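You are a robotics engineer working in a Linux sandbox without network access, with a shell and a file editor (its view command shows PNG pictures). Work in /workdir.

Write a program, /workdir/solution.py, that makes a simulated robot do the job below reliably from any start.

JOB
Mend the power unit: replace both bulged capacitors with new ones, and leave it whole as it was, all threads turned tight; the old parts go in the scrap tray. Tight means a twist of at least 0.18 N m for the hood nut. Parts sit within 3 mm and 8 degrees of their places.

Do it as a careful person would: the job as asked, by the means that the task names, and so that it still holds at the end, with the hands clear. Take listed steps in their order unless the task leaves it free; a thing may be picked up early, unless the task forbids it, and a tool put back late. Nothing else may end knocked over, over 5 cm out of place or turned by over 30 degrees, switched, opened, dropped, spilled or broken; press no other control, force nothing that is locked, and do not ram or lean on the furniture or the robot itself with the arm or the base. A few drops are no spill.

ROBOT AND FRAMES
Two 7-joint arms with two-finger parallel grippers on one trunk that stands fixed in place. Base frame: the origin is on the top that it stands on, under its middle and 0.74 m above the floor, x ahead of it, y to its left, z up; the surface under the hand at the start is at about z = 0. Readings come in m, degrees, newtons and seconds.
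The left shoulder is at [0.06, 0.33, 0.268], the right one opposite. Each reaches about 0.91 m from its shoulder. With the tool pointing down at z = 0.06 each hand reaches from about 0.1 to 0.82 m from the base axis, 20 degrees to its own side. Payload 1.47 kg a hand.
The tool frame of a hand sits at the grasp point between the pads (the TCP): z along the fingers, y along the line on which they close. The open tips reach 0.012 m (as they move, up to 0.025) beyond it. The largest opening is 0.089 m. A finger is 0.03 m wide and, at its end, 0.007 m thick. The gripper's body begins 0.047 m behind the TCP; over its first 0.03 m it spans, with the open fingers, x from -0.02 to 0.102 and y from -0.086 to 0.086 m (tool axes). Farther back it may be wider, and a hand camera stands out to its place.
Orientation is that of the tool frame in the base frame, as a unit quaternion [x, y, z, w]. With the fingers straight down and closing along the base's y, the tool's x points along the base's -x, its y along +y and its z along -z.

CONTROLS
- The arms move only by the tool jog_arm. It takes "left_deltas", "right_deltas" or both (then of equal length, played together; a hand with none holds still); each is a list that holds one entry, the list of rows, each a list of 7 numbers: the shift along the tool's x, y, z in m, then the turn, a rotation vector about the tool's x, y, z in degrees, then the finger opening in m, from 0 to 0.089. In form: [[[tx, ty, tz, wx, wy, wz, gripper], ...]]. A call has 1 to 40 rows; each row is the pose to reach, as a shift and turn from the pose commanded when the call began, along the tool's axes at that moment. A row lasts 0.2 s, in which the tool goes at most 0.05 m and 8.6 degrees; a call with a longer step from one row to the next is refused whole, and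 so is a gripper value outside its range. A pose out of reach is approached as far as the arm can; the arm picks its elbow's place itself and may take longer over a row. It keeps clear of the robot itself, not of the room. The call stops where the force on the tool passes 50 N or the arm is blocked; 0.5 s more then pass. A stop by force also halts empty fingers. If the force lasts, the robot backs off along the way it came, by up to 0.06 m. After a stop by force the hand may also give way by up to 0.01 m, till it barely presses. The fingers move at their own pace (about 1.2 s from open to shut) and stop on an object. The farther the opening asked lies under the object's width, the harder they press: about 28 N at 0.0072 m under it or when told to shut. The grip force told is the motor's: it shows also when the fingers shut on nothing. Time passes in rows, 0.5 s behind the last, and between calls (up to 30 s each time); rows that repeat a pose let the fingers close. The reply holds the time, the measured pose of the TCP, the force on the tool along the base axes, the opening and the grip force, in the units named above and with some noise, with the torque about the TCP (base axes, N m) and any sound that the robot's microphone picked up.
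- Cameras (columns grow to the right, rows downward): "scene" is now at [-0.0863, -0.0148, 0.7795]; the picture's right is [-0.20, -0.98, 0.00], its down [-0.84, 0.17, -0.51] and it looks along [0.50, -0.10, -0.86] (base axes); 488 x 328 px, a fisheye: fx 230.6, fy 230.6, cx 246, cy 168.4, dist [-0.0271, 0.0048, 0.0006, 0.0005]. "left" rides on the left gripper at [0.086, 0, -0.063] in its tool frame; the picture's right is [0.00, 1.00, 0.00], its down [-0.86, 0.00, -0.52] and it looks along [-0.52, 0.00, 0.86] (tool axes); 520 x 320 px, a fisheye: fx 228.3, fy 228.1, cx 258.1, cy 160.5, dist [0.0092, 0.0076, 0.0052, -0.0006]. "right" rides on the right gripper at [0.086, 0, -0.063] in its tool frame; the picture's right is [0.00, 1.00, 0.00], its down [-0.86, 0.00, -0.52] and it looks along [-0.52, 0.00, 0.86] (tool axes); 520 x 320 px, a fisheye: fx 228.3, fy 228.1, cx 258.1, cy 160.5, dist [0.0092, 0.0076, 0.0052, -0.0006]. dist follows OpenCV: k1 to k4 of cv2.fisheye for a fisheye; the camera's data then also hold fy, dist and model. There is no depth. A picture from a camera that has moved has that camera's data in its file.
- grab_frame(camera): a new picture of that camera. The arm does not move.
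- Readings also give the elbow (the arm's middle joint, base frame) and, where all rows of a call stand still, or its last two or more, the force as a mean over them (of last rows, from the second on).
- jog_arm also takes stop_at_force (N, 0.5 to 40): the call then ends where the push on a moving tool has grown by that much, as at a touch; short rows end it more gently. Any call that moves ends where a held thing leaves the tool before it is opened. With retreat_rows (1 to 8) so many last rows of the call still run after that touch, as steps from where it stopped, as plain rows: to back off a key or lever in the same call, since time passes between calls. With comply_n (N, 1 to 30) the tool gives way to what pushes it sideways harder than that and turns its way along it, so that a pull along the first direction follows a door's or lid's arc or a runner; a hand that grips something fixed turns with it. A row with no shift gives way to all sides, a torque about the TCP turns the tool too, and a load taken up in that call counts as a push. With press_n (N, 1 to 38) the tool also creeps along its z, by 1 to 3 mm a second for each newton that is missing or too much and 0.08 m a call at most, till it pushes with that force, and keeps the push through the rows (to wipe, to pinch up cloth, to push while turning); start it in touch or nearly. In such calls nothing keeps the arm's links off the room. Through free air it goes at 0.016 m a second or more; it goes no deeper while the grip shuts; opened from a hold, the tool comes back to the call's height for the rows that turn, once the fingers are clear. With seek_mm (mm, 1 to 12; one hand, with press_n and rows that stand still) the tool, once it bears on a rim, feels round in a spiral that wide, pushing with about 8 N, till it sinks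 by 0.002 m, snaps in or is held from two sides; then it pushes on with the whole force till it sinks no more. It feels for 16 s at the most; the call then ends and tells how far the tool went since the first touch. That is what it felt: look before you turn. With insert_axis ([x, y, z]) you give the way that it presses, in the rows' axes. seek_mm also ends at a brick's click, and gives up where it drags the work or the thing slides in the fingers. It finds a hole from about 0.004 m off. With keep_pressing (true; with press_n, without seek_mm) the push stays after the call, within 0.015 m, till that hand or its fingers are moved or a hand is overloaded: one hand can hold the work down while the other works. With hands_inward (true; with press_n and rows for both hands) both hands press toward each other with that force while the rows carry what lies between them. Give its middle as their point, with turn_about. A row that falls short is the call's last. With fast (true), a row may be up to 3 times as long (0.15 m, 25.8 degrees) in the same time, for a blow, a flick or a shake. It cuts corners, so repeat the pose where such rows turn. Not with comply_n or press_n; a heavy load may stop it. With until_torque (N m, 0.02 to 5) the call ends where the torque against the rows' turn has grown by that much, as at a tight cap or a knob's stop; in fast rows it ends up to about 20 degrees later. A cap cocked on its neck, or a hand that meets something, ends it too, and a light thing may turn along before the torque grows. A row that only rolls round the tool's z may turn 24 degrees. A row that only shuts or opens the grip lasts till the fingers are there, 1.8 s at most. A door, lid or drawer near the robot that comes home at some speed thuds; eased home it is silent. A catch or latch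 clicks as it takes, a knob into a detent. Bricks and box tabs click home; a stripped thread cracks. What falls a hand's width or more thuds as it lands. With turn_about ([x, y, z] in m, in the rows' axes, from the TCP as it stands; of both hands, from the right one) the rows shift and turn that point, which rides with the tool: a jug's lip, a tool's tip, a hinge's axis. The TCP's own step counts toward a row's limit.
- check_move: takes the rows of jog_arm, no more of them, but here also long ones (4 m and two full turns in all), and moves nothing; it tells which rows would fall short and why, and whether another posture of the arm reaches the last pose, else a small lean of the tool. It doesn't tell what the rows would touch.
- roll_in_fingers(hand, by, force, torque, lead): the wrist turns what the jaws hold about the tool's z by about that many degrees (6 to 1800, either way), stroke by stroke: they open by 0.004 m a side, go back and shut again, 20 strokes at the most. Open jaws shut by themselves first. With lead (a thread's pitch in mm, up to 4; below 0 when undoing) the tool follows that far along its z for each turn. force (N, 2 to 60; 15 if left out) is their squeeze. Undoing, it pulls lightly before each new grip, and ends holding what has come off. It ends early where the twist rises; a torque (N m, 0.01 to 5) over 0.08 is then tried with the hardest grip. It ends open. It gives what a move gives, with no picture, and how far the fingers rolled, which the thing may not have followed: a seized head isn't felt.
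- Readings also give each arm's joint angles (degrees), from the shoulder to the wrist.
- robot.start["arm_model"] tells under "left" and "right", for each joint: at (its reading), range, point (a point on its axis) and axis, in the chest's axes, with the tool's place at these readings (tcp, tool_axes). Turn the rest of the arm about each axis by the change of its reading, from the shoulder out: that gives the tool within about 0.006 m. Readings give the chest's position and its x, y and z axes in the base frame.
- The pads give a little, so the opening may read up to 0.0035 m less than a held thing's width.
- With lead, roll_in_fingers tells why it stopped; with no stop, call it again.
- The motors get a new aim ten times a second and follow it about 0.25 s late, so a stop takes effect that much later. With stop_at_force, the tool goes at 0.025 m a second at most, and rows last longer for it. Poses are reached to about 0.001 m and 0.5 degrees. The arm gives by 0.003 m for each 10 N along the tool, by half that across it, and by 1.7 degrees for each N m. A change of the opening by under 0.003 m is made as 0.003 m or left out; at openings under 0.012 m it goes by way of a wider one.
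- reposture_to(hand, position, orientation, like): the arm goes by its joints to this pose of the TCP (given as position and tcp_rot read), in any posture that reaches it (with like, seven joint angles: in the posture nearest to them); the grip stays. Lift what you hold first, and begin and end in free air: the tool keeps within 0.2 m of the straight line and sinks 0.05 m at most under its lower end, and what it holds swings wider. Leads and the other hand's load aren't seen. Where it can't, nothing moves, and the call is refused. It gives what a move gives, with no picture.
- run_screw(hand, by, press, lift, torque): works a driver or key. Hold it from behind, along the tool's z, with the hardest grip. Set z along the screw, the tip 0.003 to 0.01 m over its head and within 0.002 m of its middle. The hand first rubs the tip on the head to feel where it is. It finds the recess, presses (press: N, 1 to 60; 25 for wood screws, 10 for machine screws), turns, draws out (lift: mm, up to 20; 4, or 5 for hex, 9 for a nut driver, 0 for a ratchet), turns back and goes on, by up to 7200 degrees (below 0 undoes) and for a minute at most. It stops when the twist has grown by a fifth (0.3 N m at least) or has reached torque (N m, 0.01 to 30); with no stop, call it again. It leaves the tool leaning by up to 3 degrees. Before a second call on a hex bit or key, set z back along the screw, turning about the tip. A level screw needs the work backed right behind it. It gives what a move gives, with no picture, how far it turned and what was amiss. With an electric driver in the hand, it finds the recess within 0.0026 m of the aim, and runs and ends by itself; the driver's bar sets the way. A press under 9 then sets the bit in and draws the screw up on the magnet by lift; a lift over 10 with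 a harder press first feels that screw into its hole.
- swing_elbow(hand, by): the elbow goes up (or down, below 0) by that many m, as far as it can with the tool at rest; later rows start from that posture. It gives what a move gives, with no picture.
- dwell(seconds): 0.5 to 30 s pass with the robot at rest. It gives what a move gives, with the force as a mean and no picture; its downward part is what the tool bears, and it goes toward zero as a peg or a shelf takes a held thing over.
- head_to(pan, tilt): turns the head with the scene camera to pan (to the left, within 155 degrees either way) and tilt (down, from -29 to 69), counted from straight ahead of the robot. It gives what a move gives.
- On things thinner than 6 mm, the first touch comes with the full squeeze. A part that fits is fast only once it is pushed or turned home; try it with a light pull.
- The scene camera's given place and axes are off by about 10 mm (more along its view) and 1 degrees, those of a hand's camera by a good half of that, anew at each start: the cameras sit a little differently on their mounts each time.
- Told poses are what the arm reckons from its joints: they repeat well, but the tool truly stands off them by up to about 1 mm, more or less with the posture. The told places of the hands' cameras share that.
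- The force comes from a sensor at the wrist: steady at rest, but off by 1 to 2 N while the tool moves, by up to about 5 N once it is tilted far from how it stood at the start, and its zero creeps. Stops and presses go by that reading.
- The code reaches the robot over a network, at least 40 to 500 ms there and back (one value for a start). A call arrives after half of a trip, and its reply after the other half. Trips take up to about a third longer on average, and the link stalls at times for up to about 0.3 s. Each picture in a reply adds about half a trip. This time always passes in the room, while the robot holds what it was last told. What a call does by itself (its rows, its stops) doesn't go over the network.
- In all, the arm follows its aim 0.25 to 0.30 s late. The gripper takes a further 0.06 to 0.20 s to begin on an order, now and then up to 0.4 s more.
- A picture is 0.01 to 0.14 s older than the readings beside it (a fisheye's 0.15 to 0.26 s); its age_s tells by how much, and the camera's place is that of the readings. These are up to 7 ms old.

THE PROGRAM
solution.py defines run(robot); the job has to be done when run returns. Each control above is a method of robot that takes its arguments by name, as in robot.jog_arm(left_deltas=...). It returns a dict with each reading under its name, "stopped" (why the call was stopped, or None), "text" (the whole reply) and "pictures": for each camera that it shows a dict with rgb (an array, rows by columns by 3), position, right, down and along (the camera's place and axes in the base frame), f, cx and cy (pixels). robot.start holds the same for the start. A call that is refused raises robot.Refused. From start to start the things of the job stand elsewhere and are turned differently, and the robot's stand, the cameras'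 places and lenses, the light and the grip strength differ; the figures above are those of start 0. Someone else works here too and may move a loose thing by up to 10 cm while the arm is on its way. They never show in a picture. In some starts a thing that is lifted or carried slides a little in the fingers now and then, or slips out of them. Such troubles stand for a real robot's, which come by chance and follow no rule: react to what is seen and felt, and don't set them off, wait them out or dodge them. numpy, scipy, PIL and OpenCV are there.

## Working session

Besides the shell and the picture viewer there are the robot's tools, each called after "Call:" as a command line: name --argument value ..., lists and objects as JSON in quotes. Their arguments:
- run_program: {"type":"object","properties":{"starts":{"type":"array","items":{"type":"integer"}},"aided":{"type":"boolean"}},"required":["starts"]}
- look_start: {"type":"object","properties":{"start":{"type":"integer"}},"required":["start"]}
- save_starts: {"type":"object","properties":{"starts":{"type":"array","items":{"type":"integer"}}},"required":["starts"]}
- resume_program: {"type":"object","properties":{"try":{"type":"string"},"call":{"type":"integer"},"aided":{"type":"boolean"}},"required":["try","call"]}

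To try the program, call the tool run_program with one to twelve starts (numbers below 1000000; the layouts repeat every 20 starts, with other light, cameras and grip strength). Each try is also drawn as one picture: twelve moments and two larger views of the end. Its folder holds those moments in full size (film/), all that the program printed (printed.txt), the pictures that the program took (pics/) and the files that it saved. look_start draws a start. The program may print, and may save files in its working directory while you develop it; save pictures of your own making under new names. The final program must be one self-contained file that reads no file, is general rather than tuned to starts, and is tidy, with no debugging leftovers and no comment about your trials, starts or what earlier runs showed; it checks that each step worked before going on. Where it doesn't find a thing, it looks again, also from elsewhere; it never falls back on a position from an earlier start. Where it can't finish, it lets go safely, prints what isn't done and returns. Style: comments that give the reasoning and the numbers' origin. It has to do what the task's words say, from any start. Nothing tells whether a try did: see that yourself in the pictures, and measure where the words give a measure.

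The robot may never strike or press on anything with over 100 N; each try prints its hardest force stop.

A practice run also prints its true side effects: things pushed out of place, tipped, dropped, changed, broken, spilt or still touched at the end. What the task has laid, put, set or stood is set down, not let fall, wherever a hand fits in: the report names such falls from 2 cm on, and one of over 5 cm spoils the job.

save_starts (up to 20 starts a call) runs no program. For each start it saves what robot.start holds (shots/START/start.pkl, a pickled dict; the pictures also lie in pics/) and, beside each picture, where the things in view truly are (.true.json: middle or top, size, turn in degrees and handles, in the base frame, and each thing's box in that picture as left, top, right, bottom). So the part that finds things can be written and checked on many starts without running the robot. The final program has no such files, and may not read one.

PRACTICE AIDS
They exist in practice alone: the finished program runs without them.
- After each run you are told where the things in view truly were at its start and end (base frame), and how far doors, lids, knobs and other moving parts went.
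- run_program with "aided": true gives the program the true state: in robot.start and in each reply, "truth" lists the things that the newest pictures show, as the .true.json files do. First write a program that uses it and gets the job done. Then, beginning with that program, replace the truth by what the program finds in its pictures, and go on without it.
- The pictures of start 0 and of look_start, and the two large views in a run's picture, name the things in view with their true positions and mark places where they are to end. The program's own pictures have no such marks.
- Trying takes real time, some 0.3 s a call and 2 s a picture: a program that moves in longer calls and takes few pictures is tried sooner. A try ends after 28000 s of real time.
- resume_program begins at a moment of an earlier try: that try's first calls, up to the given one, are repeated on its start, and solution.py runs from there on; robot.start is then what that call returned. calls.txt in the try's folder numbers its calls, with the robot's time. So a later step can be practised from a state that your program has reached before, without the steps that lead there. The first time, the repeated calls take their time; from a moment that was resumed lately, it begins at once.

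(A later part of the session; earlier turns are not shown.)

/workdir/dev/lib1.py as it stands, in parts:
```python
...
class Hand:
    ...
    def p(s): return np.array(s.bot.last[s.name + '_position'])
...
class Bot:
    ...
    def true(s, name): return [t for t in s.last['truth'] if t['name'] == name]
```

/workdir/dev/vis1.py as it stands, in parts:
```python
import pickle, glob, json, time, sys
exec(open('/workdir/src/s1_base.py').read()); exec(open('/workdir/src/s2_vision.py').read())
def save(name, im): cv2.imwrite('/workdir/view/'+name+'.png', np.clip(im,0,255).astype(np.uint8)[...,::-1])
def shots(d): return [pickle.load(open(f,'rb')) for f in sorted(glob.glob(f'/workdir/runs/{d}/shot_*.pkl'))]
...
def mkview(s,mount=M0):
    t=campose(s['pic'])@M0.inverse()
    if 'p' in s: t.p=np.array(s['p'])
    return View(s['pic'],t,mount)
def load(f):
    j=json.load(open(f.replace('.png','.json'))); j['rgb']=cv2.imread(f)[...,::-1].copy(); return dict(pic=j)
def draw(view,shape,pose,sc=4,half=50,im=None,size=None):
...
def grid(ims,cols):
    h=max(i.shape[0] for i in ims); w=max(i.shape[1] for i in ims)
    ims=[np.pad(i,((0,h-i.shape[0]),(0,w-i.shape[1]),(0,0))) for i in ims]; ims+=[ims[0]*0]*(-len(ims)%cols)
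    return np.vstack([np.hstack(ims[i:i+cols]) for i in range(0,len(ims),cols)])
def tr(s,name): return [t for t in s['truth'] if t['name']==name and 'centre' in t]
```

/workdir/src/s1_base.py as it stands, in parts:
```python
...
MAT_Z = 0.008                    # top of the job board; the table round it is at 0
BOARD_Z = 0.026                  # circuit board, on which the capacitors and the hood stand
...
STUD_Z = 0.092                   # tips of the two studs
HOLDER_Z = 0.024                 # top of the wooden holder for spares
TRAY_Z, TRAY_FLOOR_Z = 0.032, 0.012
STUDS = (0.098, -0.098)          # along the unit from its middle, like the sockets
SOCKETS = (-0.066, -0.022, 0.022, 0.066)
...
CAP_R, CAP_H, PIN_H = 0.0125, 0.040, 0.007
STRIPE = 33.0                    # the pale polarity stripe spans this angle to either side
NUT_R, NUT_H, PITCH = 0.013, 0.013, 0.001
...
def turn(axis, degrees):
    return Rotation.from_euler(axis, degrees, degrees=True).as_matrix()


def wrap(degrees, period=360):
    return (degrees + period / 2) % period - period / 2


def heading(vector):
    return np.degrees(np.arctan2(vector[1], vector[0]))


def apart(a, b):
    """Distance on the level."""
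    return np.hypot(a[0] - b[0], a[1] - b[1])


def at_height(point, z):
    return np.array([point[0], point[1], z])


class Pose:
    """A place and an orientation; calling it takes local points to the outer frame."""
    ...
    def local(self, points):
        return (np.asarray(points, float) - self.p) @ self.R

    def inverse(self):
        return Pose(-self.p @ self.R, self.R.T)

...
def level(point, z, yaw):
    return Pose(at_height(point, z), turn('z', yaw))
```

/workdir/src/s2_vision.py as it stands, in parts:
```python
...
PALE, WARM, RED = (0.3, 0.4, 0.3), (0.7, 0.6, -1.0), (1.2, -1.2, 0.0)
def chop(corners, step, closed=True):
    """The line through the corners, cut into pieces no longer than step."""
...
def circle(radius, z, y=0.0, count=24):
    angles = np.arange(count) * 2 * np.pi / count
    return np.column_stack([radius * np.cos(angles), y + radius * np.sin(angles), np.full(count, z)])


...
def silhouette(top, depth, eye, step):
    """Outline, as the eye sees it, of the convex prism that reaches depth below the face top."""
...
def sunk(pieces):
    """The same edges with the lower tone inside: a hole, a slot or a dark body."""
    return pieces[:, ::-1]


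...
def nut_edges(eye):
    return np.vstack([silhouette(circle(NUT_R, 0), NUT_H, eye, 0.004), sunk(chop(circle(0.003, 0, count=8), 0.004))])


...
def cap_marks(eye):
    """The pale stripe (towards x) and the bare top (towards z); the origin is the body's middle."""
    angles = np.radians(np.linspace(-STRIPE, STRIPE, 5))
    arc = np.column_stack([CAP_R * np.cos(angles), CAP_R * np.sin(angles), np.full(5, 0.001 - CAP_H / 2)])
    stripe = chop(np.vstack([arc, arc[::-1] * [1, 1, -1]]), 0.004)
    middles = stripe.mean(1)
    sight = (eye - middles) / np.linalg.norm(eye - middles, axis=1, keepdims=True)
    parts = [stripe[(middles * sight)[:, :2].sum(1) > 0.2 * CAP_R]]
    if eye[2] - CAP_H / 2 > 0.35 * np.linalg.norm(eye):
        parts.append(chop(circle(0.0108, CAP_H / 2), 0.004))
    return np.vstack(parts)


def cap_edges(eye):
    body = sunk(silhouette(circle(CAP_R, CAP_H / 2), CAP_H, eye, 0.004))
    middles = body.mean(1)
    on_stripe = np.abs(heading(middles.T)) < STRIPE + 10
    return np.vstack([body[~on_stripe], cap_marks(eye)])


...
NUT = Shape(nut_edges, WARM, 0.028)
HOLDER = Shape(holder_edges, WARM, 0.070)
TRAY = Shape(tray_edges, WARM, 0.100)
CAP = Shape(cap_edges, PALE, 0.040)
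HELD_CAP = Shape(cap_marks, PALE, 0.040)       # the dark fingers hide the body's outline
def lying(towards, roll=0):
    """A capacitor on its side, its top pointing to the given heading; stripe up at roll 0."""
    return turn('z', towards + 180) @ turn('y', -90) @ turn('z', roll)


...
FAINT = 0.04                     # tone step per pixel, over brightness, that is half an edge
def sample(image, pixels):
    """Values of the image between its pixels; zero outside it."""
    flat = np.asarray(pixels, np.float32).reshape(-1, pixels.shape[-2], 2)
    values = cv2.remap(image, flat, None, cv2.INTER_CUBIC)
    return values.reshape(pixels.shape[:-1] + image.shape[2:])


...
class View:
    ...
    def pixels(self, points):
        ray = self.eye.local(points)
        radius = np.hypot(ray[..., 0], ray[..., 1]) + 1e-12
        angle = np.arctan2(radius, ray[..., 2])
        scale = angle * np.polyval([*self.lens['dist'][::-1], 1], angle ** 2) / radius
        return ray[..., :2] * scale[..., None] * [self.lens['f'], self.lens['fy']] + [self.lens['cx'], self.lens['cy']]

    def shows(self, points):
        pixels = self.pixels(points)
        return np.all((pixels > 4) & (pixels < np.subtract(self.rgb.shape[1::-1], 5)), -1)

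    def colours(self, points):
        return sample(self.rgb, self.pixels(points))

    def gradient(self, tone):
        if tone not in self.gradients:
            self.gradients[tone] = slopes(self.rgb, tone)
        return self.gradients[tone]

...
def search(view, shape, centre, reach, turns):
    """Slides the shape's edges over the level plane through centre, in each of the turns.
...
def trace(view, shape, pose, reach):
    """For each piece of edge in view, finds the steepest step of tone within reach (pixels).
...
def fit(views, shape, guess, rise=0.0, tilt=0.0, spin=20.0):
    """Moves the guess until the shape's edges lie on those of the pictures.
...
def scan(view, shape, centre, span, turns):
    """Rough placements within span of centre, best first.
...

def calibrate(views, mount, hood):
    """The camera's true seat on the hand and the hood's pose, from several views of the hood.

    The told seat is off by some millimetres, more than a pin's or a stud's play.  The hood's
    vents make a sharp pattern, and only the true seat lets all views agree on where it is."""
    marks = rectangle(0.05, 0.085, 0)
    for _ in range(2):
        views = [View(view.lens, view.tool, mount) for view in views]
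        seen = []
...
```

View /workdir/view/m.png

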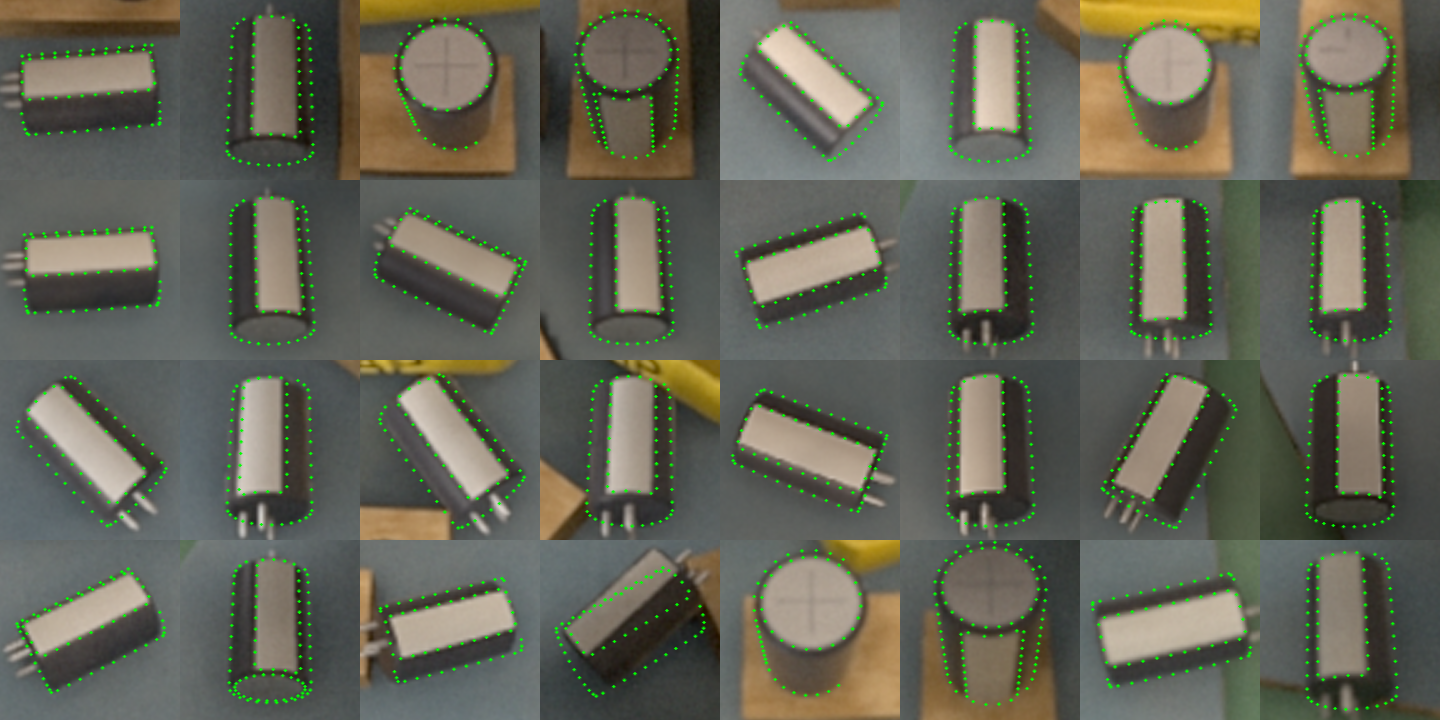

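```bash
cd /workdir/dev; cat > t9.py <<'E'
from vis1 import *
cal=pickle.load(open('cal.pkl','rb'))
LIE=MAT_Z+CAP_R
G={}
def resid(v,shape,P,label):
    mid,n,L,goal,found,_=trace(v,shape,P,2.0)
    r=goal-(v.pixels(P(mid))*n).sum(1)   # + = edge lies toward the high side
    r=r*np.linalg.norm(v.eye.p-P.p)/v.lens['f']*1000
    for m,x,f in zip(mid,r,found):
        if f>0.7: G.setdefault(label(m),[]).append(x)
def lab(m):
    rad=np.hypot(m[0],m[1]); a=abs(heading(m))
    if rad<0.0112: return 'disc'
    if abs(a-STRIPE)<0.5 and abs(m[2])<0.0185: return 'stripe side'
    if a<STRIPE and abs(m[2])<0.0195: return 'stripe end '+('top' if m[2]>0 else 'bot')
    if abs(m[2])<0.0195: return 'body side'
    return 'body end '+('top' if m[2]>0 else 'bot')
for d in [f'010_start{k}' for k in (20,21,22,23,31,39)]:
    S=shots(d); mount=Pose(*cal[d])
    for a in [s for s in S if s['tag'] in('capA','capB')]:
        v=mkview(a,mount)
        t=min(tr(a,'capacitor'),key=lambda t:apart(t['centre'],a['p']-([0.035,0,0] if a['tag']=='capA' else 0)))
        if t['tilt']: g=Pose(at_height(t['centre'],LIE),lying(t['yaw']-90,12))
        else: g=Pose(at_height(t['centre'],0.044),turn('z',-90))
        g.p=g([0,0,0.0035]) if t['tilt'] else g.p
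        m=fit([v],CAP,g,tilt=0.5)
        resid(v,CAP,m.pose,lab)
        if not t['tilt']: print(d,round(m.pose.yaw,1),np.round((m.pose.p-g.p)*1000,1))
for k,x in G.items(): print(k,len(x),np.round(np.median(x),2),np.round(np.std(x),2))
G={}
for d in [f'010_start{k}' for k in (20,21,22,23,31,38,39)]:
    S=shots(d); mount=Pose(*cal[d]); u=np.array(tr(S[0],'vented hood')[0]['centre'])
    out=[]
    for s in S:
        v=mkview(s,mount)
        if s['tag']=='hood':
            for b in STUDS:
                g=level(u+[0,b,0],0.090,0)
                if not v.shows(g.p): continue
                m=search(v,NUT,g.p,0.05,[np.eye(3)])[0]; m=fit([v],NUT,m.pose,spin=0)
                out.append(f'n{m.quality:.2f}{np.round((m.pose.p-g.p)[:2]*1000,1)}'); resid(v,NUT,m.pose,lambda m:'nut hole' if np.hypot(m[0],m[1])<0.005 else 'nut top' if m[2]>-1e-4 else 'nut bot' if m[2]<-0.0129 else 'nut side')
        if s['tag']=='tray':
            t=tr(s,'scrap tray')[0]
            m=scan(v,TRAY,at_height(np.array(t['centre'])+[0.03,0.03,0],TRAY_Z),0.1,[turn('z',a) for a in range(0,180,5)])[0]; m=fit([v],TRAY,m.pose)
            out.append(f"tray {m.quality:.2f}{np.round((m.pose.p-t['centre'])[:2]*1000,1)} {wrap(m.pose.yaw-t['yaw']-90,180):.1f}"); resid(v,TRAY,m.pose,lambda m:'tray top' if m[2]>-1e-4 else 'tray bot')
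        if s['tag']=='survey' and s['p'][1]<u[1]-0.2:
            g=at_height(u+[-0.08,-0.225,0],HOLDER_Z)
            m=scan(v,HOLDER,g+[0.03,0.03,0],0.1,[turn('z',a) for a in range(0,180,5)])[0]; m=fit([v],HOLDER,m.pose)
            out.append(f"holder {m.quality:.2f}{np.round((m.pose.p-g)[:2]*1000,1)} {wrap(m.pose.yaw,180):.1f}"); resid(v,HOLDER,m.pose,lambda m:'holder hole' if abs(m[0])<0.009 and abs(m[1])<0.045 else 'holder')
    print(d,' '.join(out))
for k,x in G.items(): print(k,len(x),np.round(np.median(x),2),np.round(np.std(x),2))
E
python3 t9.py
```

```text
010_start20 -89.1 [ 0.4 -0.2  0. ]
010_start20 -95.4 [ 0.9 -0.6 -0. ]
010_start21 -89.9 [-0.1  0.1  0. ]
010_start21 -94.5 [ 0.6  0.4 -0. ]
010_start39 -89.7 [ 0.2 -0.3  0. ]
010_start39 -89.1 [ 0.4 -0.3 -0. ]
body end top 143 -0.1 0.49
body side 384 -0.29 0.46
body end bot 116 -0.36 0.43
stripe end bot 51 0.28 0.34
stripe side 240 0.27 0.49
stripe end top 62 0.3 0.32
disc 144 0.18 0.18
010_start20 n0.87[1. 1.] n0.87[ 1.  -0.9] n0.84[0.7 1.8] n0.88[ 1.1 -0.7] n0.88[-0.3  0.8] n0.91[-0.3 -0.6] n0.78[0.3 0.5] n0.73[-0.2  1. ] holder 0.82[ 2.6 -0.7] 2.6 tray 0.99[0.2 0.4] -0.5
010_start21 n0.82[0.1 1. ] n0.84[ 0.3 -0.3] n0.82[0.4 0.5] n0.88[ 0.5 -1.2] n0.87[-0.4  1.1] n0.90[-0.8 -1. ] n0.60[ 0.4 -0.2] n0.76[1.  0.2] holder 0.88[ 0.5 -1.3] 0.5 tray 0.99[0.1 0.3] 0.4
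010_start22 n0.86[0.9 0.8] n0.86[ 0.8 -0.9] n0.83[0.4 0.6] n0.87[ 0.6 -0.4] n0.87[-0.3  1.1] n0.91[-0.4 -0.8] n0.72[0.7 0.3] n0.81[0.8 1.1] holder 0.96[ 0.5 -0.7] -0.3 tray 0.98[0.1 0. ] 0.3
010_start23 n0.86[1.4 0.6] n0.40[-13.7 -30.9] n0.85[1.6 1.4] n0.88[ 0.7 -1. ] n0.87[0.4 0.5] n0.90[-0.2 -1. ] n0.70[ 1.  -0.3] n0.82[0.5 0.7] holder 0.97[-0.2 -2. ] -0.4 tray 0.99[0.2 0.1] -0.4
010_start31 n0.84[1.2 0.5] n0.34[ 39. -30.] n0.82[0.6 1.3] n0.90[ 0.7 -1.4] n0.88[-0.1  0.5] n0.89[-0.9 -1.2] n0.72[0.5 0. ] n0.71[-0.   0.9] holder 0.98[-0.1 -0.8] -0.1 tray 0.99[-0.1  0.3] -0.2
010_start38 n0.87[0.3 0.8] n0.43[ 36.5 -31.4] n0.85[0.2 0.5] n0.88[ 0.1 -1.3] n0.89[-0.3  0.4] n0.91[-1.2 -1.6] n0.72[ 0.1 -0.1] n0.84[ 0.4 -0.5] holder 0.96[-0.6 -0.6] -0.2 tray 0.99[0.4 0.8] 0.0
010_start39 n0.87[0.7 0.2] n0.49[-37.9 -47.4] n0.80[ 0.2 -0.2] n0.86[-0.2 -0.9] n0.87[-0.2  0.8] n0.91[-1.4 -1.7] n0.71[ 0.2 -0.3] n0.69[0.1 1. ] holder 0.85[ 1.5 -0.9] -1.6 tray 0.99[ 0.1 -0.3] 0.1
nut top 654 0.0 0.45
nut side 347 -0.39 0.69
nut bot 380 0.64 0.67
nut hole 384 0.4 0.74
holder 455 -0.19 0.7
holder hole 186 0.0 0.66
tray bot 155 0.45 0.57
tray top 422 0.0 0.39
```

```bash
cd /workdir/dev; cat > t10.py <<'E'
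from vis1 import *
cal=pickle.load(open('cal.pkl','rb'))
ims=[]
d='010_start22'; S=shots(d); mount=Pose(*cal[d]); u=np.array(tr(S[0],'vented hood')[0]['centre'])
for s,b in ((S[0],0.098),(S[2],0.098),(S[3],-0.098),(S[3],0.098)):
    ims.append(draw(mkview(s,mount),NUT,level(u+[0,b,0],0.09,0),half=30,size=300))
mount=Pose(*cal['009_start0'])
for n,c in ((114,(0.28,0.25)),(114,(0.279,0.18)),(104,(0.279,0.18))):
    v=mkview(load(f'/workdir/runs/007_start0/pics/{n}_left.png'),mount)
    m=search(v,NUT,at_height(c,0.021),0.01,[np.eye(3)])[0]; m=fit([v],NUT,m.pose,spin=0); print(m.pose.p,m.quality)
    ims.append(draw(v,NUT,m.pose,half=24,size=300))
v=mkview(load(f'/workdir/runs/006_start0/pics/069_left.png'),mount); 
ims.append(draw(v,NUT,Pose(v.tool([0,0,0.0145])),half=55,size=300))
for d in ('010_start20','010_start21','010_start39'):
    S=shots(d); mount=Pose(*cal[d])
    for a in [s for s in S if s['tag']=='capB']:
        t=min(tr(a,'capacitor'),key=lambda t:apart(t['centre'],a['p']))
        if t['tilt']: continue
        v=mkview(a,mount); g=Pose(at_height(t['centre'],0.044),turn('z',-90)); g=fit([v],CAP,g,spin=0).pose
        ims.append(draw(v,CAP,g,half=34,size=300))
v=mkview(load(f'/workdir/runs/008_start0/pics/162_left.png'),Pose(*cal['009_start0'])); g=level(v.tool.p,v.tool.p[2]-0.024,-90)
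m=search(v,HELD_CAP,g.p,0.01,[g.R])[0]; m=fit([v],HELD_CAP,m.pose,rise=0.01); print(v.tool.p,m.pose.p-v.tool.p,m.pose.yaw,m.quality)
ims.append(draw(v,HELD_CAP,m.pose,half=45,size=300))
save('m',grid(ims,4))
E
python3 t10.py
```

```text
[0.28001246 0.25110603 0.021     ] 0.9431655606988928
[0.27912744 0.18120565 0.021     ] 0.9630507613154281
[0.27759049 0.18294159 0.021     ] 0.8410326690959521
[ 0.31844507 -0.15998473  0.13043364] [-0.00027591  0.00459146 -0.02953202] -92.85347975945872 0.7481860972158935
```

View /workdir/view/m.png

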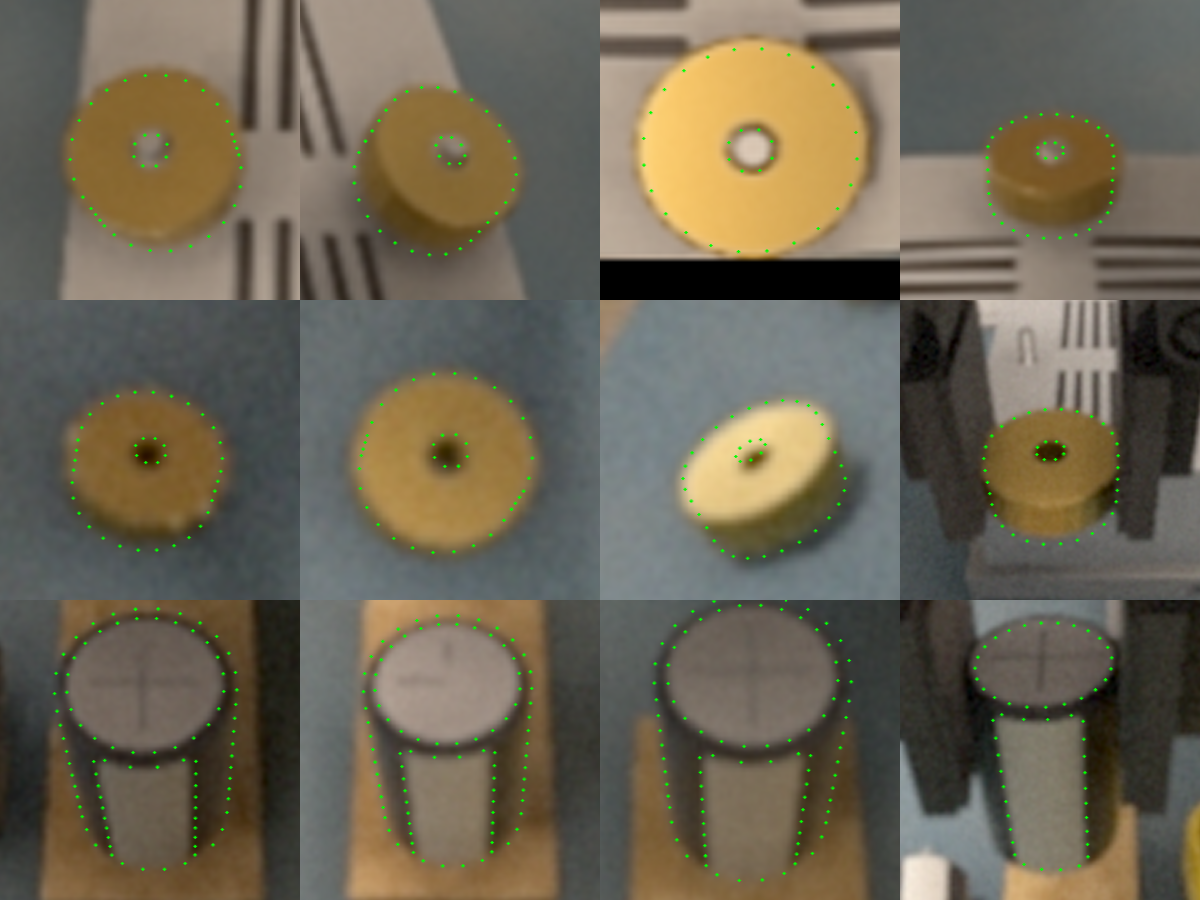

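```bash
cd /workdir/src; python3 - <<'E'
s=open('s1_base.py').read()
s=s.replace("STRIPE = 33.0 ","STRIPE = 32.0 ")
open('s1_base.py','w').write(s)
s=open('s2_vision.py').read()
s=s.replace("""    return np.vstack([silhouette(circle(NUT_R, 0), NUT_H, eye, 0.004), sunk(chop(circle(0.003, 0, count=8), 0.004))])""",
"""    disc = silhouette(circle(NUT_R, 0), 0.0102, eye, 0.004)             # the collar below is hidden
    return np.vstack([disc, sunk(chop(circle(0.0026, 0, count=8), 0.004))])""")
s=s.replace("np.full(5, 0.001 - CAP_H / 2)","np.full(5, 0.0012 - CAP_H / 2)").replace("circle(0.0108, CAP_H / 2)","circle(0.01065, CAP_H / 2)")
s=s.replace("silhouette(circle(CAP_R, CAP_H / 2), CAP_H, eye, 0.004)","silhouette(circle(0.0123, CAP_H / 2), CAP_H, eye, 0.004)")
s=s.replace('''def calibrate(views''','''def pins_show(views, cap, end):
    """How clearly thin bright lines stand out beyond one end (-1 or 1) of a lying capacitor.

    Blue is used because the pins are bright in it and the wood and the tray are not."""
    clearest = 0.0
    for view in views:
        if end * cap.local(view.eye.p)[2] < -0.045:                     # the body hides that end
            continue
        side = np.cross(cap.R[:, 2], view.eye.p - cap.p)
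        side /= np.linalg.norm(side)
        beyond = end * (CAP_H / 2 + np.linspace(0.002, 0.006, 5))
        points = cap.p + beyond[:, None, None] * cap.R[:, 2] + np.linspace(-0.009, 0.009, 37)[:, None] * side
        profile = view.colours(points)[..., 2].mean(0, keepdims=True)
        lines = cv2.morphologyEx(profile, cv2.MORPH_TOPHAT, np.ones((1, 9)))
        clearest = max(clearest, lines.max() / (profile.mean() + 12))
    return clearest


def stained(views, cap):
    """Share of a capacitor's visible skin that is brown from leaking: (top, side)."""
    top = np.vstack([circle(radius, CAP_H / 2) for radius in (0.003, 0.005, 0.007, 0.0085)])
    side = np.vstack([circle(CAP_R, z, count=48) for z in np.linspace(-0.012, 0.016, 8)])
    shares = []
    for points, normals in ((top, np.array([0, 0, 1.0])), (side, side * [1, 1, 0] / CAP_R)):
        brown = [np.zeros(1)]
        for view in views:
            sight = cap.local(view.eye.p) - points
            facing = (sight * normals).sum(1) > 0.45 * np.linalg.norm(sight, axis=1)
            seen = cap(points[facing & view.shows(cap(points))])
            if len(seen):
                red, _, blue = view.colours(seen).T
                brown.append(red > 1.8 * blue + 8)
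        shares.append(np.concatenate(brown).mean())
    return shares


def plain(view, place, half_x, half_y):
    """Whether the picture shows a level rectangle whole and without a sharp edge in it."""
    x, y = np.meshgrid(np.arange(-half_x, half_x, 0.002), np.arange(-half_y, half_y, 0.002))
    points = place(np.dstack([x, y, 0 * x]))
    if not view.shows(points).all():
        return False
    steep = [np.linalg.norm(sample(view.gradient(tone), view.pixels(points)), axis=-1) for tone in (PALE, WARM)]
    return np.count_nonzero(np.maximum(*steep) > 1.5 * FAINT) < 5


def calibrate(views''')
open('s2_vision.py','w').write(s)
E
cat > s3_arm.py <<'E'
# ---------------------------------------------------------------------------- moving

class Trouble(Exception):
    """A step did not work; it may be worth another try."""


class Dropped(Trouble):
    """What the fingers held is no longer between them."""


# Where the tool is: at yaw 0 the camera is on the robot's side; a positive lean tips the
# camera's side up.  The yaw is never wrapped, for the wrist cannot turn all the way round.
Stance = namedtuple('Stance', 'p yaw lean', defaults=(0.0,))
REACH_OF_TIPS = 0.025            # beyond the grasp point, at the openings used here
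WRIST_RANGE = 156.0              # of the last joint's 175: nearer its end the elbow swings away


def tool_pose(stance):
    return Pose(stance.p, turn('z', stance.yaw) @ turn('y', stance.lean) @ np.diag([-1.0, 1.0, -1.0]))


def raised(stance, by):
    return stance._replace(p=stance.p + [0, 0, by])


def between(a, b, share):
    return Stance(*(u + share * (v - u) for u, v in zip(a, b)))


class Arm:
    """One arm, moved along straight lines between stances."""

    def __init__(self, robot, side):
        self.robot, self.side = robot, side
        self.shoulder = np.array([0.06, 0.33 if side == 'left' else -0.33, 0.268])
        self.read(robot.start)
        self.aim = self.measured(0.0)
        self.opening = min(self.width, 0.089)
        self.holding = None      # width of the thing in the fingers

    def read(self, reply):
        def reading(name):
            return np.array(reply[f'{self.side}_{name}'], float)

        self.pose = Pose(reading('position'), Rotation.from_quat(reading('tcp_rot')).as_matrix())
        self.force, self.torque = reading('contact_force'), reading('wrist_torque')
        self.width, self.wrist = float(reading('gripper_width')), reading('joint angles')[6]
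        self.text = reply['text']

    def measured(self, near_yaw):
        R = self.pose.R
        yaw = near_yaw + wrap(heading(R[:, 1]) - 90 - near_yaw)
        return Stance(self.pose.p, yaw, np.degrees(np.arctan2(R[2, 0], -R[2, 2])))

    def middle_yaw(self, point):
        """The yaw at which the left wrist would be in the middle of its range above point."""
        swing = wrap(heading(point - self.shoulder) - heading(self.aim.p - self.shoulder))
        return self.aim.yaw - self.wrist + swing

    def easy_yaw(self, point, yaw, period=360):
        """The like of yaw that is nearest the middle of the wrist's range; None if too far."""
        middle = self.middle_yaw(point)
        offset = wrap(yaw - middle, period)
        return middle + offset if abs(offset) <= WRIST_RANGE else None

    def deltas(self, rows):
        """jog_arm's argument for (stance, opening) rows."""
        start, table = tool_pose(self.aim), []
        for stance, opening in rows:
            step = start.inverse() @ tool_pose(stance)
            spin = Rotation.from_matrix(step.R).as_rotvec(degrees=True)
            if stance.lean == self.aim.lean == 0:                       # a plain roll may pass 180
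                spin = [0, 0, self.aim.yaw - stance.yaw]
            table.append([float(value) for value in (*step.p, *spin, opening)])
        return {f'{self.side}_deltas': [table]}

    def line(self, start, goal, opening, stride=0.045, twist=23.9):
        """Rows from start to goal, each within jog_arm's limits."""
        length, yaw, lean = np.linalg.norm(goal.p - start.p), goal.yaw - start.yaw, goal.lean - start.lean
        if start.lean or goal.lean or length > 0.005:
            twist = min(twist, 8.4)
        count = int(np.ceil(max(length / stride, np.hypot(yaw, lean) / twist, 1) - 1e-9))
        return [(between(start, goal, k / count), opening) for k in range(1, count)] + [(goal, opening)]

    def play(self, rows, **options):
        """Runs the rows; returns whether they were stopped on the way."""
        while rows:
            # A turn with a lean is written as one rotation vector, so it has to stay under 180.
            count = next((k for k, (stance, _) in enumerate(rows[:40]) if k and (stance.lean or self.aim.lean)
                          and abs(stance.yaw - self.aim.yaw) + abs(stance.lean - self.aim.lean) > 170), 40)
            batch, rows = rows[:count], rows[count:]
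            reply = self.robot.jog_arm(**self.deltas(batch), **options)
            self.read(reply)
            if reply['stopped']:
                path = [(self.aim, self.opening)] + batch
                passed = [(between(a, b, share), opening) for (a, _), (b, opening) in zip(path, path[1:])
                          for share in np.linspace(0, 1, 21)]
                self.aim, self.opening = min(passed, key=lambda row: np.hypot(*self.error(row[0]) * [1000, 1]))
            else:
                self.aim, self.opening = batch[-1]
            if self.holding and self.opening == 0 and self.width < self.holding - 0.006:
                self.holding = None
                raise Dropped('the part slipped out of the fingers')
            if reply['stopped']:
                return True
        return False

    def error(self, stance):
        """How far the tool is from the stance: (m, degrees)."""
        spin = Rotation.from_matrix(self.pose.R.T @ tool_pose(stance).R).magnitude()
        return np.array([np.linalg.norm(self.pose.p - stance.p), np.degrees(spin)])

    def go(self, *stances, opening=None, exact=False):
        """Through free air by way of the stances.  exact: correct what is left over 0.35 mm."""
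        opening = self.opening if opening is None else opening
        goal, rows = stances[-1], []
        for start, end in zip((self.aim,) + stances, stances):
            rows += self.line(start, end, opening)
        if self.play(rows + rows[-1:]):                                 # the last row twice, to come to rest
            raise Trouble('the hand was stopped on its way')
        for _ in range(3 if exact else 1):
            distance, angle = self.error(goal)
            if distance < (0.00035 if exact else 0.0015) and angle < 0.8:
                return
            self.aim = self.measured(goal.yaw) if angle >= 0.8 else self.aim._replace(p=self.pose.p)
            if distance > 0.012 or angle > 5:
                raise Trouble('the hand fell short of its goal')
            self.play(self.line(self.aim, goal, opening) * 1 + [(goal, opening)])

    def feel(self, goal, force, stride=0.005):
        """Slowly to the goal; returns whether a push of that force ended the move first."""
        return self.play(self.line(self.aim, goal, self.opening, stride), stop_at_force=force)

    def press(self, force, seconds):
        """Pushes along the tool with a steady force."""
        self.play([(self.aim, self.opening)] * round(seconds / 0.2), press_n=force)
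        self.aim = self.aim._replace(p=at_height(self.aim.p, self.pose.p[2]))

    def fingers(self, opening):
        self.holding = None
        self.play([(self.aim, opening)])

    def reaches(self, *stances):
        """Whether the arm can go by way of the stances without falling short."""
        rows = [(between(start, end, share), self.opening)
                for start, end in zip((self.aim,) + stances, stances) for share in (0.25, 0.5, 0.75, 1)]
        return 'every row is in reach' in self.robot.check_move(**self.deltas(rows))['text']


E
python3 - <<'E'
import json,glob
for k in range(20):
    T={}
    for f in glob.glob(f'/workdir/shots/{k}/pics/*.true.json'):
        t=json.load(open(f)); t=t if isinstance(t,list) else t['things']
        for x in t:
            if 'centre' in x: T[(x['name'],tuple(x['centre']))]=x
    u=[x for x in T.values() if x['name']=='power unit'][0]['centre']
    print(k,u[:2],[(x['name'][:3],round(x['centre'][0]-u[0],3),round(x['centre'][1]-u[1],3),x['centre'][2],x['yaw'],x['tilt']) for x in T.values() if x['name'] in('capacitor','scrap tray')])
E
```

```text
0 [0.399, 0.1] [('cap', -0.121, -0.243, 0.02, 4.0, 90), ('cap', -0.08, -0.26, 0.041, -90.0, 0), ('scr', 0.006, -0.268, 0.02, 96.0, 0)]
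1 [0.399, 0.05] [('cap', -0.13, -0.18, 0.02, -45.0, 90), ('cap', -0.08, -0.26, 0.041, -90.0, 0), ('scr', -0.002, -0.29, 0.02, -95.0, 0)]
2 [0.399, 0.1] [('cap', -0.155, -0.146, 0.02, 2.0, 90), ('cap', -0.026, -0.239, 0.02, -28.0, 90), ('scr', -0.074, -0.344, 0.02, -7.0, 0)]
3 [0.399, 0.1] [('cap', -0.149, -0.104, 0.02, -162.0, 90), ('cap', -0.043, -0.342, 0.02, 90.0, 90), ('scr', 0.035, -0.235, 0.02, -90.0, 0)]
4 [0.399, 0.1] [('cap', -0.148, -0.212, 0.02, 134.0, 90), ('cap', -0.044, -0.281, 0.021, 127.0, 90), ('scr', 0.035, -0.235, 0.02, -90.0, 0)]
5 [0.349, 0.15] [('cap', -0.133, -0.243, 0.02, 45.0, 90), ('cap', -0.08, -0.26, 0.041, -90.0, 0), ('scr', 0.012, -0.296, 0.02, -178.0, 0)]
6 [0.349, 0.2] [('cap', -0.139, -0.238, 0.02, 162.0, 90), ('cap', -0.03, -0.252, 0.02, 22.0, 90), ('scr', 0.035, -0.235, 0.02, -90.0, 0)]
7 [0.399, 0.1] [('cap', -0.128, -0.236, 0.02, -20.0, 90), ('cap', -0.078, -0.282, 0.041, -106.0, 3), ('scr', 0.023, -0.255, 0.02, 174.0, 0)]
8 [0.349, 0.15] [('cap', -0.154, -0.074, 0.02, -119.0, 90), ('cap', -0.07, -0.36, 0.02, 146.0, 90), ('scr', 0.026, -0.252, 0.02, -26.0, 0)]
9 [0.349, 0.1] [('cap', -0.17, -0.198, 0.02, -95.0, 90), ('cap', -0.08, -0.26, 0.041, -90.0, 0), ('scr', 0.025, -0.272, 0.02, -23.0, 0)]
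10 [0.399, 0.1] [('cap', -0.133, -0.168, 0.02, -110.0, 90), ('cap', -0.08, -0.26, 0.041, -90.0, 0), ('scr', 0.035, -0.235, 0.02, -90.0, 0)]
11 [0.399, 0.1] [('cap', -0.132, 0.004, 0.02, 158.0, 90), ('cap', -0.036, -0.345, 0.02, 63.0, 90), ('scr', 0.035, -0.235, 0.02, -90.0, 0)]
12 [0.349, 0.15] [('cap', -0.138, -0.082, 0.02, -158.0, 90), ('cap', -0.08, -0.26, 0.041, -90.0, 0), ('scr', 0.035, -0.235, 0.02, -90.0, 0)]
13 [0.399, 0.1] [('cap', -0.168, -0.134, 0.02, 22.0, 90), ('cap', -0.06, -0.337, 0.02, 91.0, 90), ('scr', 0.035, -0.235, 0.02, -90.0, 0)]
14 [0.399, 0.15] [('cap', -0.15, -0.159, 0.02, 59.0, 90), ('cap', -0.08, -0.26, 0.041, -90.0, 0), ('scr', 0.035, -0.235, 0.02, -90.0, 0)]
15 [0.399, 0.1] [('cap', -0.117, -0.215, 0.02, 5.0, 90), ('cap', -0.042, -0.31, 0.02, -52.0, 90), ('scr', 0.035, -0.235, 0.02, -90.0, 0)]
16 [0.399, 0.2] [('cap', -0.1, -0.132, 0.02, 95.0, 90), ('cap', -0.048, -0.329, 0.02, 142.0, 90), ('scr', 0.035, -0.235, 0.02, -90.0, 0)]
17 [0.399, 0.05] [('cap', -0.14, -0.141, 0.02, 6.0, 90), ('cap', -0.085, -0.327, 0.02, 139.0, 90), ('scr', 0.017, -0.288, 0.02, 81.0, 0)]
18 [0.349, 0.05] [('cap', -0.147, -0.207, 0.02, 28.0, 90), ('cap', -0.085, -0.299, 0.025, -111.0, 104), ('scr', 0.035, -0.235, 0.02, -90.0, 0)]
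19 [0.399, 0.1] [('cap', -0.08, -0.19, 0.041, -90.0, 0), ('cap', -0.083, -0.348, 0.02, -168.0, 90), ('scr', 0.013, -0.247, 0.02, 108.0, 0)]
```

```bash
cd /workdir/src; cat > s4_hand.py <<'E'
# ---------------------------------------------------------------------------- room for the hand

# Something in the way, as an upright block: its level pose (with the height of its top) and size.
Block = namedtuple('Block', 'top half_x half_y')


def gripper_points(opening):
    """Points on the fingers, their links and the gripper's body, in the tool frame."""
    points = []
    for up in (0, 0.005, 0.010, 0.015, 0.025, 0.035, 0.045, 0.06):     # above the fingertips
        thick = np.interp(up, [0, 0.015, 0.035, 0.045, 0.06], [0.007, 0.010, 0.011, 0.017, 0.035])
        points += [[x, side * (opening / 2 + y), REACH_OF_TIPS - up] for side in (-1, 1)
                   for x in np.linspace(-0.015, 0.015, 7) for y in np.linspace(0, thick, 4)]
    wide = 0.0415 + opening / 2                                         # 0.086 when fully open
    points += [[x, y, -0.047] for x in np.linspace(-0.02, 0.102, 14) for y in np.linspace(-wide, wide, 14)]
    # Further back: the camera on one side, the motor's round housing on the other.
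    points += [[x, y, z] for x in (0.11, -0.04) for y in np.linspace(-0.04, 0.04, 9) for z in (-0.077, -0.11, -0.15)]
    return np.array(points)


def clearance(points, blocks):
    """The least distance of the points from the blocks; below zero if one is inside."""
    least = np.inf
    for block in blocks:
        local = block.top.local(points)
        beside = np.maximum(np.abs(local[:, 0]) - block.half_x, np.abs(local[:, 1]) - block.half_y)
        least = min(least, np.maximum(beside, local[:, 2]).min())
    return least


def cap_block(cap):
    """A capacitor with its pins, standing or lying."""
    flat = np.hypot(*cap.R[:2, 2])
    middle = cap([0, 0, -PIN_H / 2])
    top = cap.p[2] + abs(cap.R[2, 2]) * CAP_H / 2 + flat * CAP_R
    return Block(level(middle, top, heading(cap.R[:, 2])), max(CAP_R, flat * (CAP_H + PIN_H) / 2), CAP_R)


def tray_blocks(tray):
    return [Block(tray @ Pose([side * 0.046, 0, 0]), 0.002, 0.065) for side in (-1, 1)] + \
           [Block(tray @ Pose([0, side * 0.063, 0]), 0.048, 0.002) for side in (-1, 1)]


def unit_blocks(unit, sockets):
    """The open unit: base, heat sink with transformer, studs and the capacitors in it."""
    return [Block(unit @ Pose([0, 0, BOARD_Z]), 0.069, 0.122), Block(unit @ Pose([0.044, 0, 0.06]), 0.015, 0.08)] + \
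           [Block(unit @ Pose([0, y, STUD_Z]), 0.008, 0.008) for y in STUDS] + \
           [Block(unit @ Pose([0, y, BOARD_Z + CAP_H]), CAP_R, CAP_R) for y in sockets]


def stance_for(held, point, yaw):
    """The stance at that yaw which sets a held part upright with its origin at point."""
    up = held.R[:, 2]
    lean = np.degrees(np.arctan2(up[0], -up[2]))
    stance = Stance(np.zeros(3), yaw, lean if abs(lean) > 0.5 else 0.0)
    return stance._replace(p=point - tool_pose(stance)(held.p))


def yaw_in_hand(held):
    """By how much the upright part's yaw exceeds the tool's."""
    return (tool_pose(stance_for(held, np.zeros(3), 0.0)) @ held).yaw


def side_grasps(cap, yaw, lean, shifts):
    """(stance, opening) pairs that take a lying capacitor across its body, the roomiest first.

    The lowest corner of the fingertips stays 1.5 mm above what the capacitor lies on."""
    tool = tool_pose(Stance(np.zeros(3), yaw, lean)).R
    floor = cap.p[2] - CAP_R * np.hypot(*cap.R[:2, 2]) - abs(cap.R[2, 2]) * CAP_H / 2
    lowest = floor + 0.0015 - REACH_OF_TIPS * tool[2, 2] + 0.015 * abs(tool[2, 0])
    for opening, aside in ((0.037, 0), (0.034, 0.0025), (0.034, -0.0025), (0.029, 0)):
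        for shift in shifts:
            middle = cap([0, 0, shift]) + aside * tool[:, 1]
            depth = max((middle[2] - lowest) / tool[2, 2], 0.013)
            yield Stance(middle - depth * tool[:, 2], yaw, lean), opening


def roomiest(grasps, blocks):
    """The first grasp with 3 mm of room, else the one with the most: (room, stance, opening)."""
    rated = [(min(clearance(tool_pose(stance)(gripper_points(opening)), blocks), 0.003), stance, opening)
             for stance, opening in grasps]
    return max(rated, key=lambda grasp: grasp[0], default=(-np.inf, None, None))


E
cd ../dev; cat > t11.py <<'E'
from vis1 import *
exec(open('/workdir/src/s3_arm.py').read()); exec(open('/workdir/src/s4_hand.py').read())
for k in range(20):
    T={}
    for f in glob.glob(f'/workdir/shots/{k}/pics/*.true.json'):
        t=json.load(open(f)); t=t if isinstance(t,list) else t['things']
        for x in t:
            if 'centre' in x: T[(x['name'],tuple(x['centre']))]=x
    u=np.array([x for x in T.values() if x['name']=='power unit'][0]['centre'])
    unit=level(u,0,0); t=[x for x in T.values() if x['name']=='scrap tray'][0]
    B=unit_blocks(unit,SOCKETS)+tray_blocks(level(t['centre'],TRAY_Z,t['yaw']+90))+[Block(unit@Pose([-0.08,-0.225,HOLDER_Z]),0.018,0.053)]
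    out=[]
    for c in T.values():
        if c['name']!='capacitor' or c['tilt']<45: continue
        if k==18 and c['tilt']>100: R=lying(-111-90+125)@turn('y',0); R=turn('z',-76+180)@turn('y',-90-14)
        else: R=lying(c['yaw']-90)
        cap=Pose(c['centre'],R); cap.p=cap([0,0,0.0035]); cap.p[2]+=0.0005
        h=heading(cap.R[:,2]); p=np.degrees(np.arcsin(cap.R[2,2]))
        az=heading(cap.p-[0.06,0.33,0]); j7=wrap(h+180-az-172)
        a=roomiest(side_grasps(cap,h+180,p-20,(0.006,0.012,0.003,0.017)),B)
        b=roomiest([g for y in (h,h+180) for g in side_grasps(cap,y,0,(0,0.008,-0.008,0.016,-0.016,0.022,-0.022))],B)
        out.append(f'j7 {j7:.0f} direct {a[0]*1000:.1f} w{a[2]} s{cap.local(tool_pose(a[1])([0,0,0.017]))[2]*1000:.0f} relay {b[0]*1000:.1f} w{b[2]} s{cap.local(b[1].p)[2]*1000:.0f}')
    print(k,' | '.join(out))
E
python3 t11.py
```

```text
0 j7 -13 direct -2.0 w0.029 s4 relay -0.2 w0.034 s-22
1 j7 -61 direct 3.0 w0.037 s7 relay 3.0 w0.037 s0
2 j7 -16 direct 3.0 w0.037 s7 relay 3.0 w0.037 s0 | j7 -53 direct 3.0 w0.034 s4 relay 3.0 w0.037 s-8
3 j7 176 direct 3.0 w0.037 s7 relay 3.0 w0.037 s0 | j7 70 direct 3.0 w0.037 s7 relay 3.0 w0.037 s0
4 j7 118 direct 3.0 w0.037 s7 relay 3.0 w0.037 s0 | j7 105 direct -1.2 w0.029 s7 relay -1.7 w0.037 s16
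5 j7 33 direct 1.0 w0.034 s4 relay 3.0 w0.037 s-8
6 j7 147 direct 3.0 w0.037 s7 relay 3.0 w0.037 s0 | j7 -4 direct -1.3 w0.034 s18 relay 1.0 w0.034 s22
7 j7 -36 direct 3.0 w0.037 s7 relay 3.0 w0.037 s16
8 j7 -139 direct 3.0 w0.037 s7 relay 3.0 w0.037 s0 | j7 132 direct 3.0 w0.037 s7 relay 3.0 w0.037 s0
9 j7 -102 direct 3.0 w0.037 s7 relay 3.0 w0.037 s0
10 j7 -129 direct 3.0 w0.037 s7 relay 3.0 w0.037 s0
11 j7 123 direct 3.0 w0.037 s7 relay 3.0 w0.037 s0 | j7 43 direct 3.0 w0.037 s7 relay 3.0 w0.037 s0
12 j7 180 direct 3.0 w0.037 s7 relay 3.0 w0.037 s0
13 j7 5 direct 3.0 w0.037 s7 relay 3.0 w0.037 s0 | j7 73 direct 3.0 w0.037 s7 relay 3.0 w0.037 s0
14 j7 38 direct 3.0 w0.037 s7 relay 3.0 w0.037 s0
15 j7 -13 direct -5.2 w0.034 s4 relay -4.1 w0.029 s-22 | j7 -72 direct 3.0 w0.037 s7 relay 3.0 w0.037 s0
16 j7 60 direct -5.8 w0.034 s18 relay 3.0 w0.037 s0 | j7 117 direct 3.0 w0.037 s7 relay 3.0 w0.037 s0
17 j7 -11 direct 3.0 w0.037 s7 relay 3.0 w0.037 s0 | j7 124 direct 3.0 w0.037 s7 relay 3.0 w0.037 s0
18 j7 20 direct 3.0 w0.037 s7 relay 3.0 w0.037 s0 | j7 3 direct 3.0 w0.037 s6 relay 3.0 w0.037 s-3
19 j7 176 direct 3.0 w0.037 s7 relay 3.0 w0.037 s0
```

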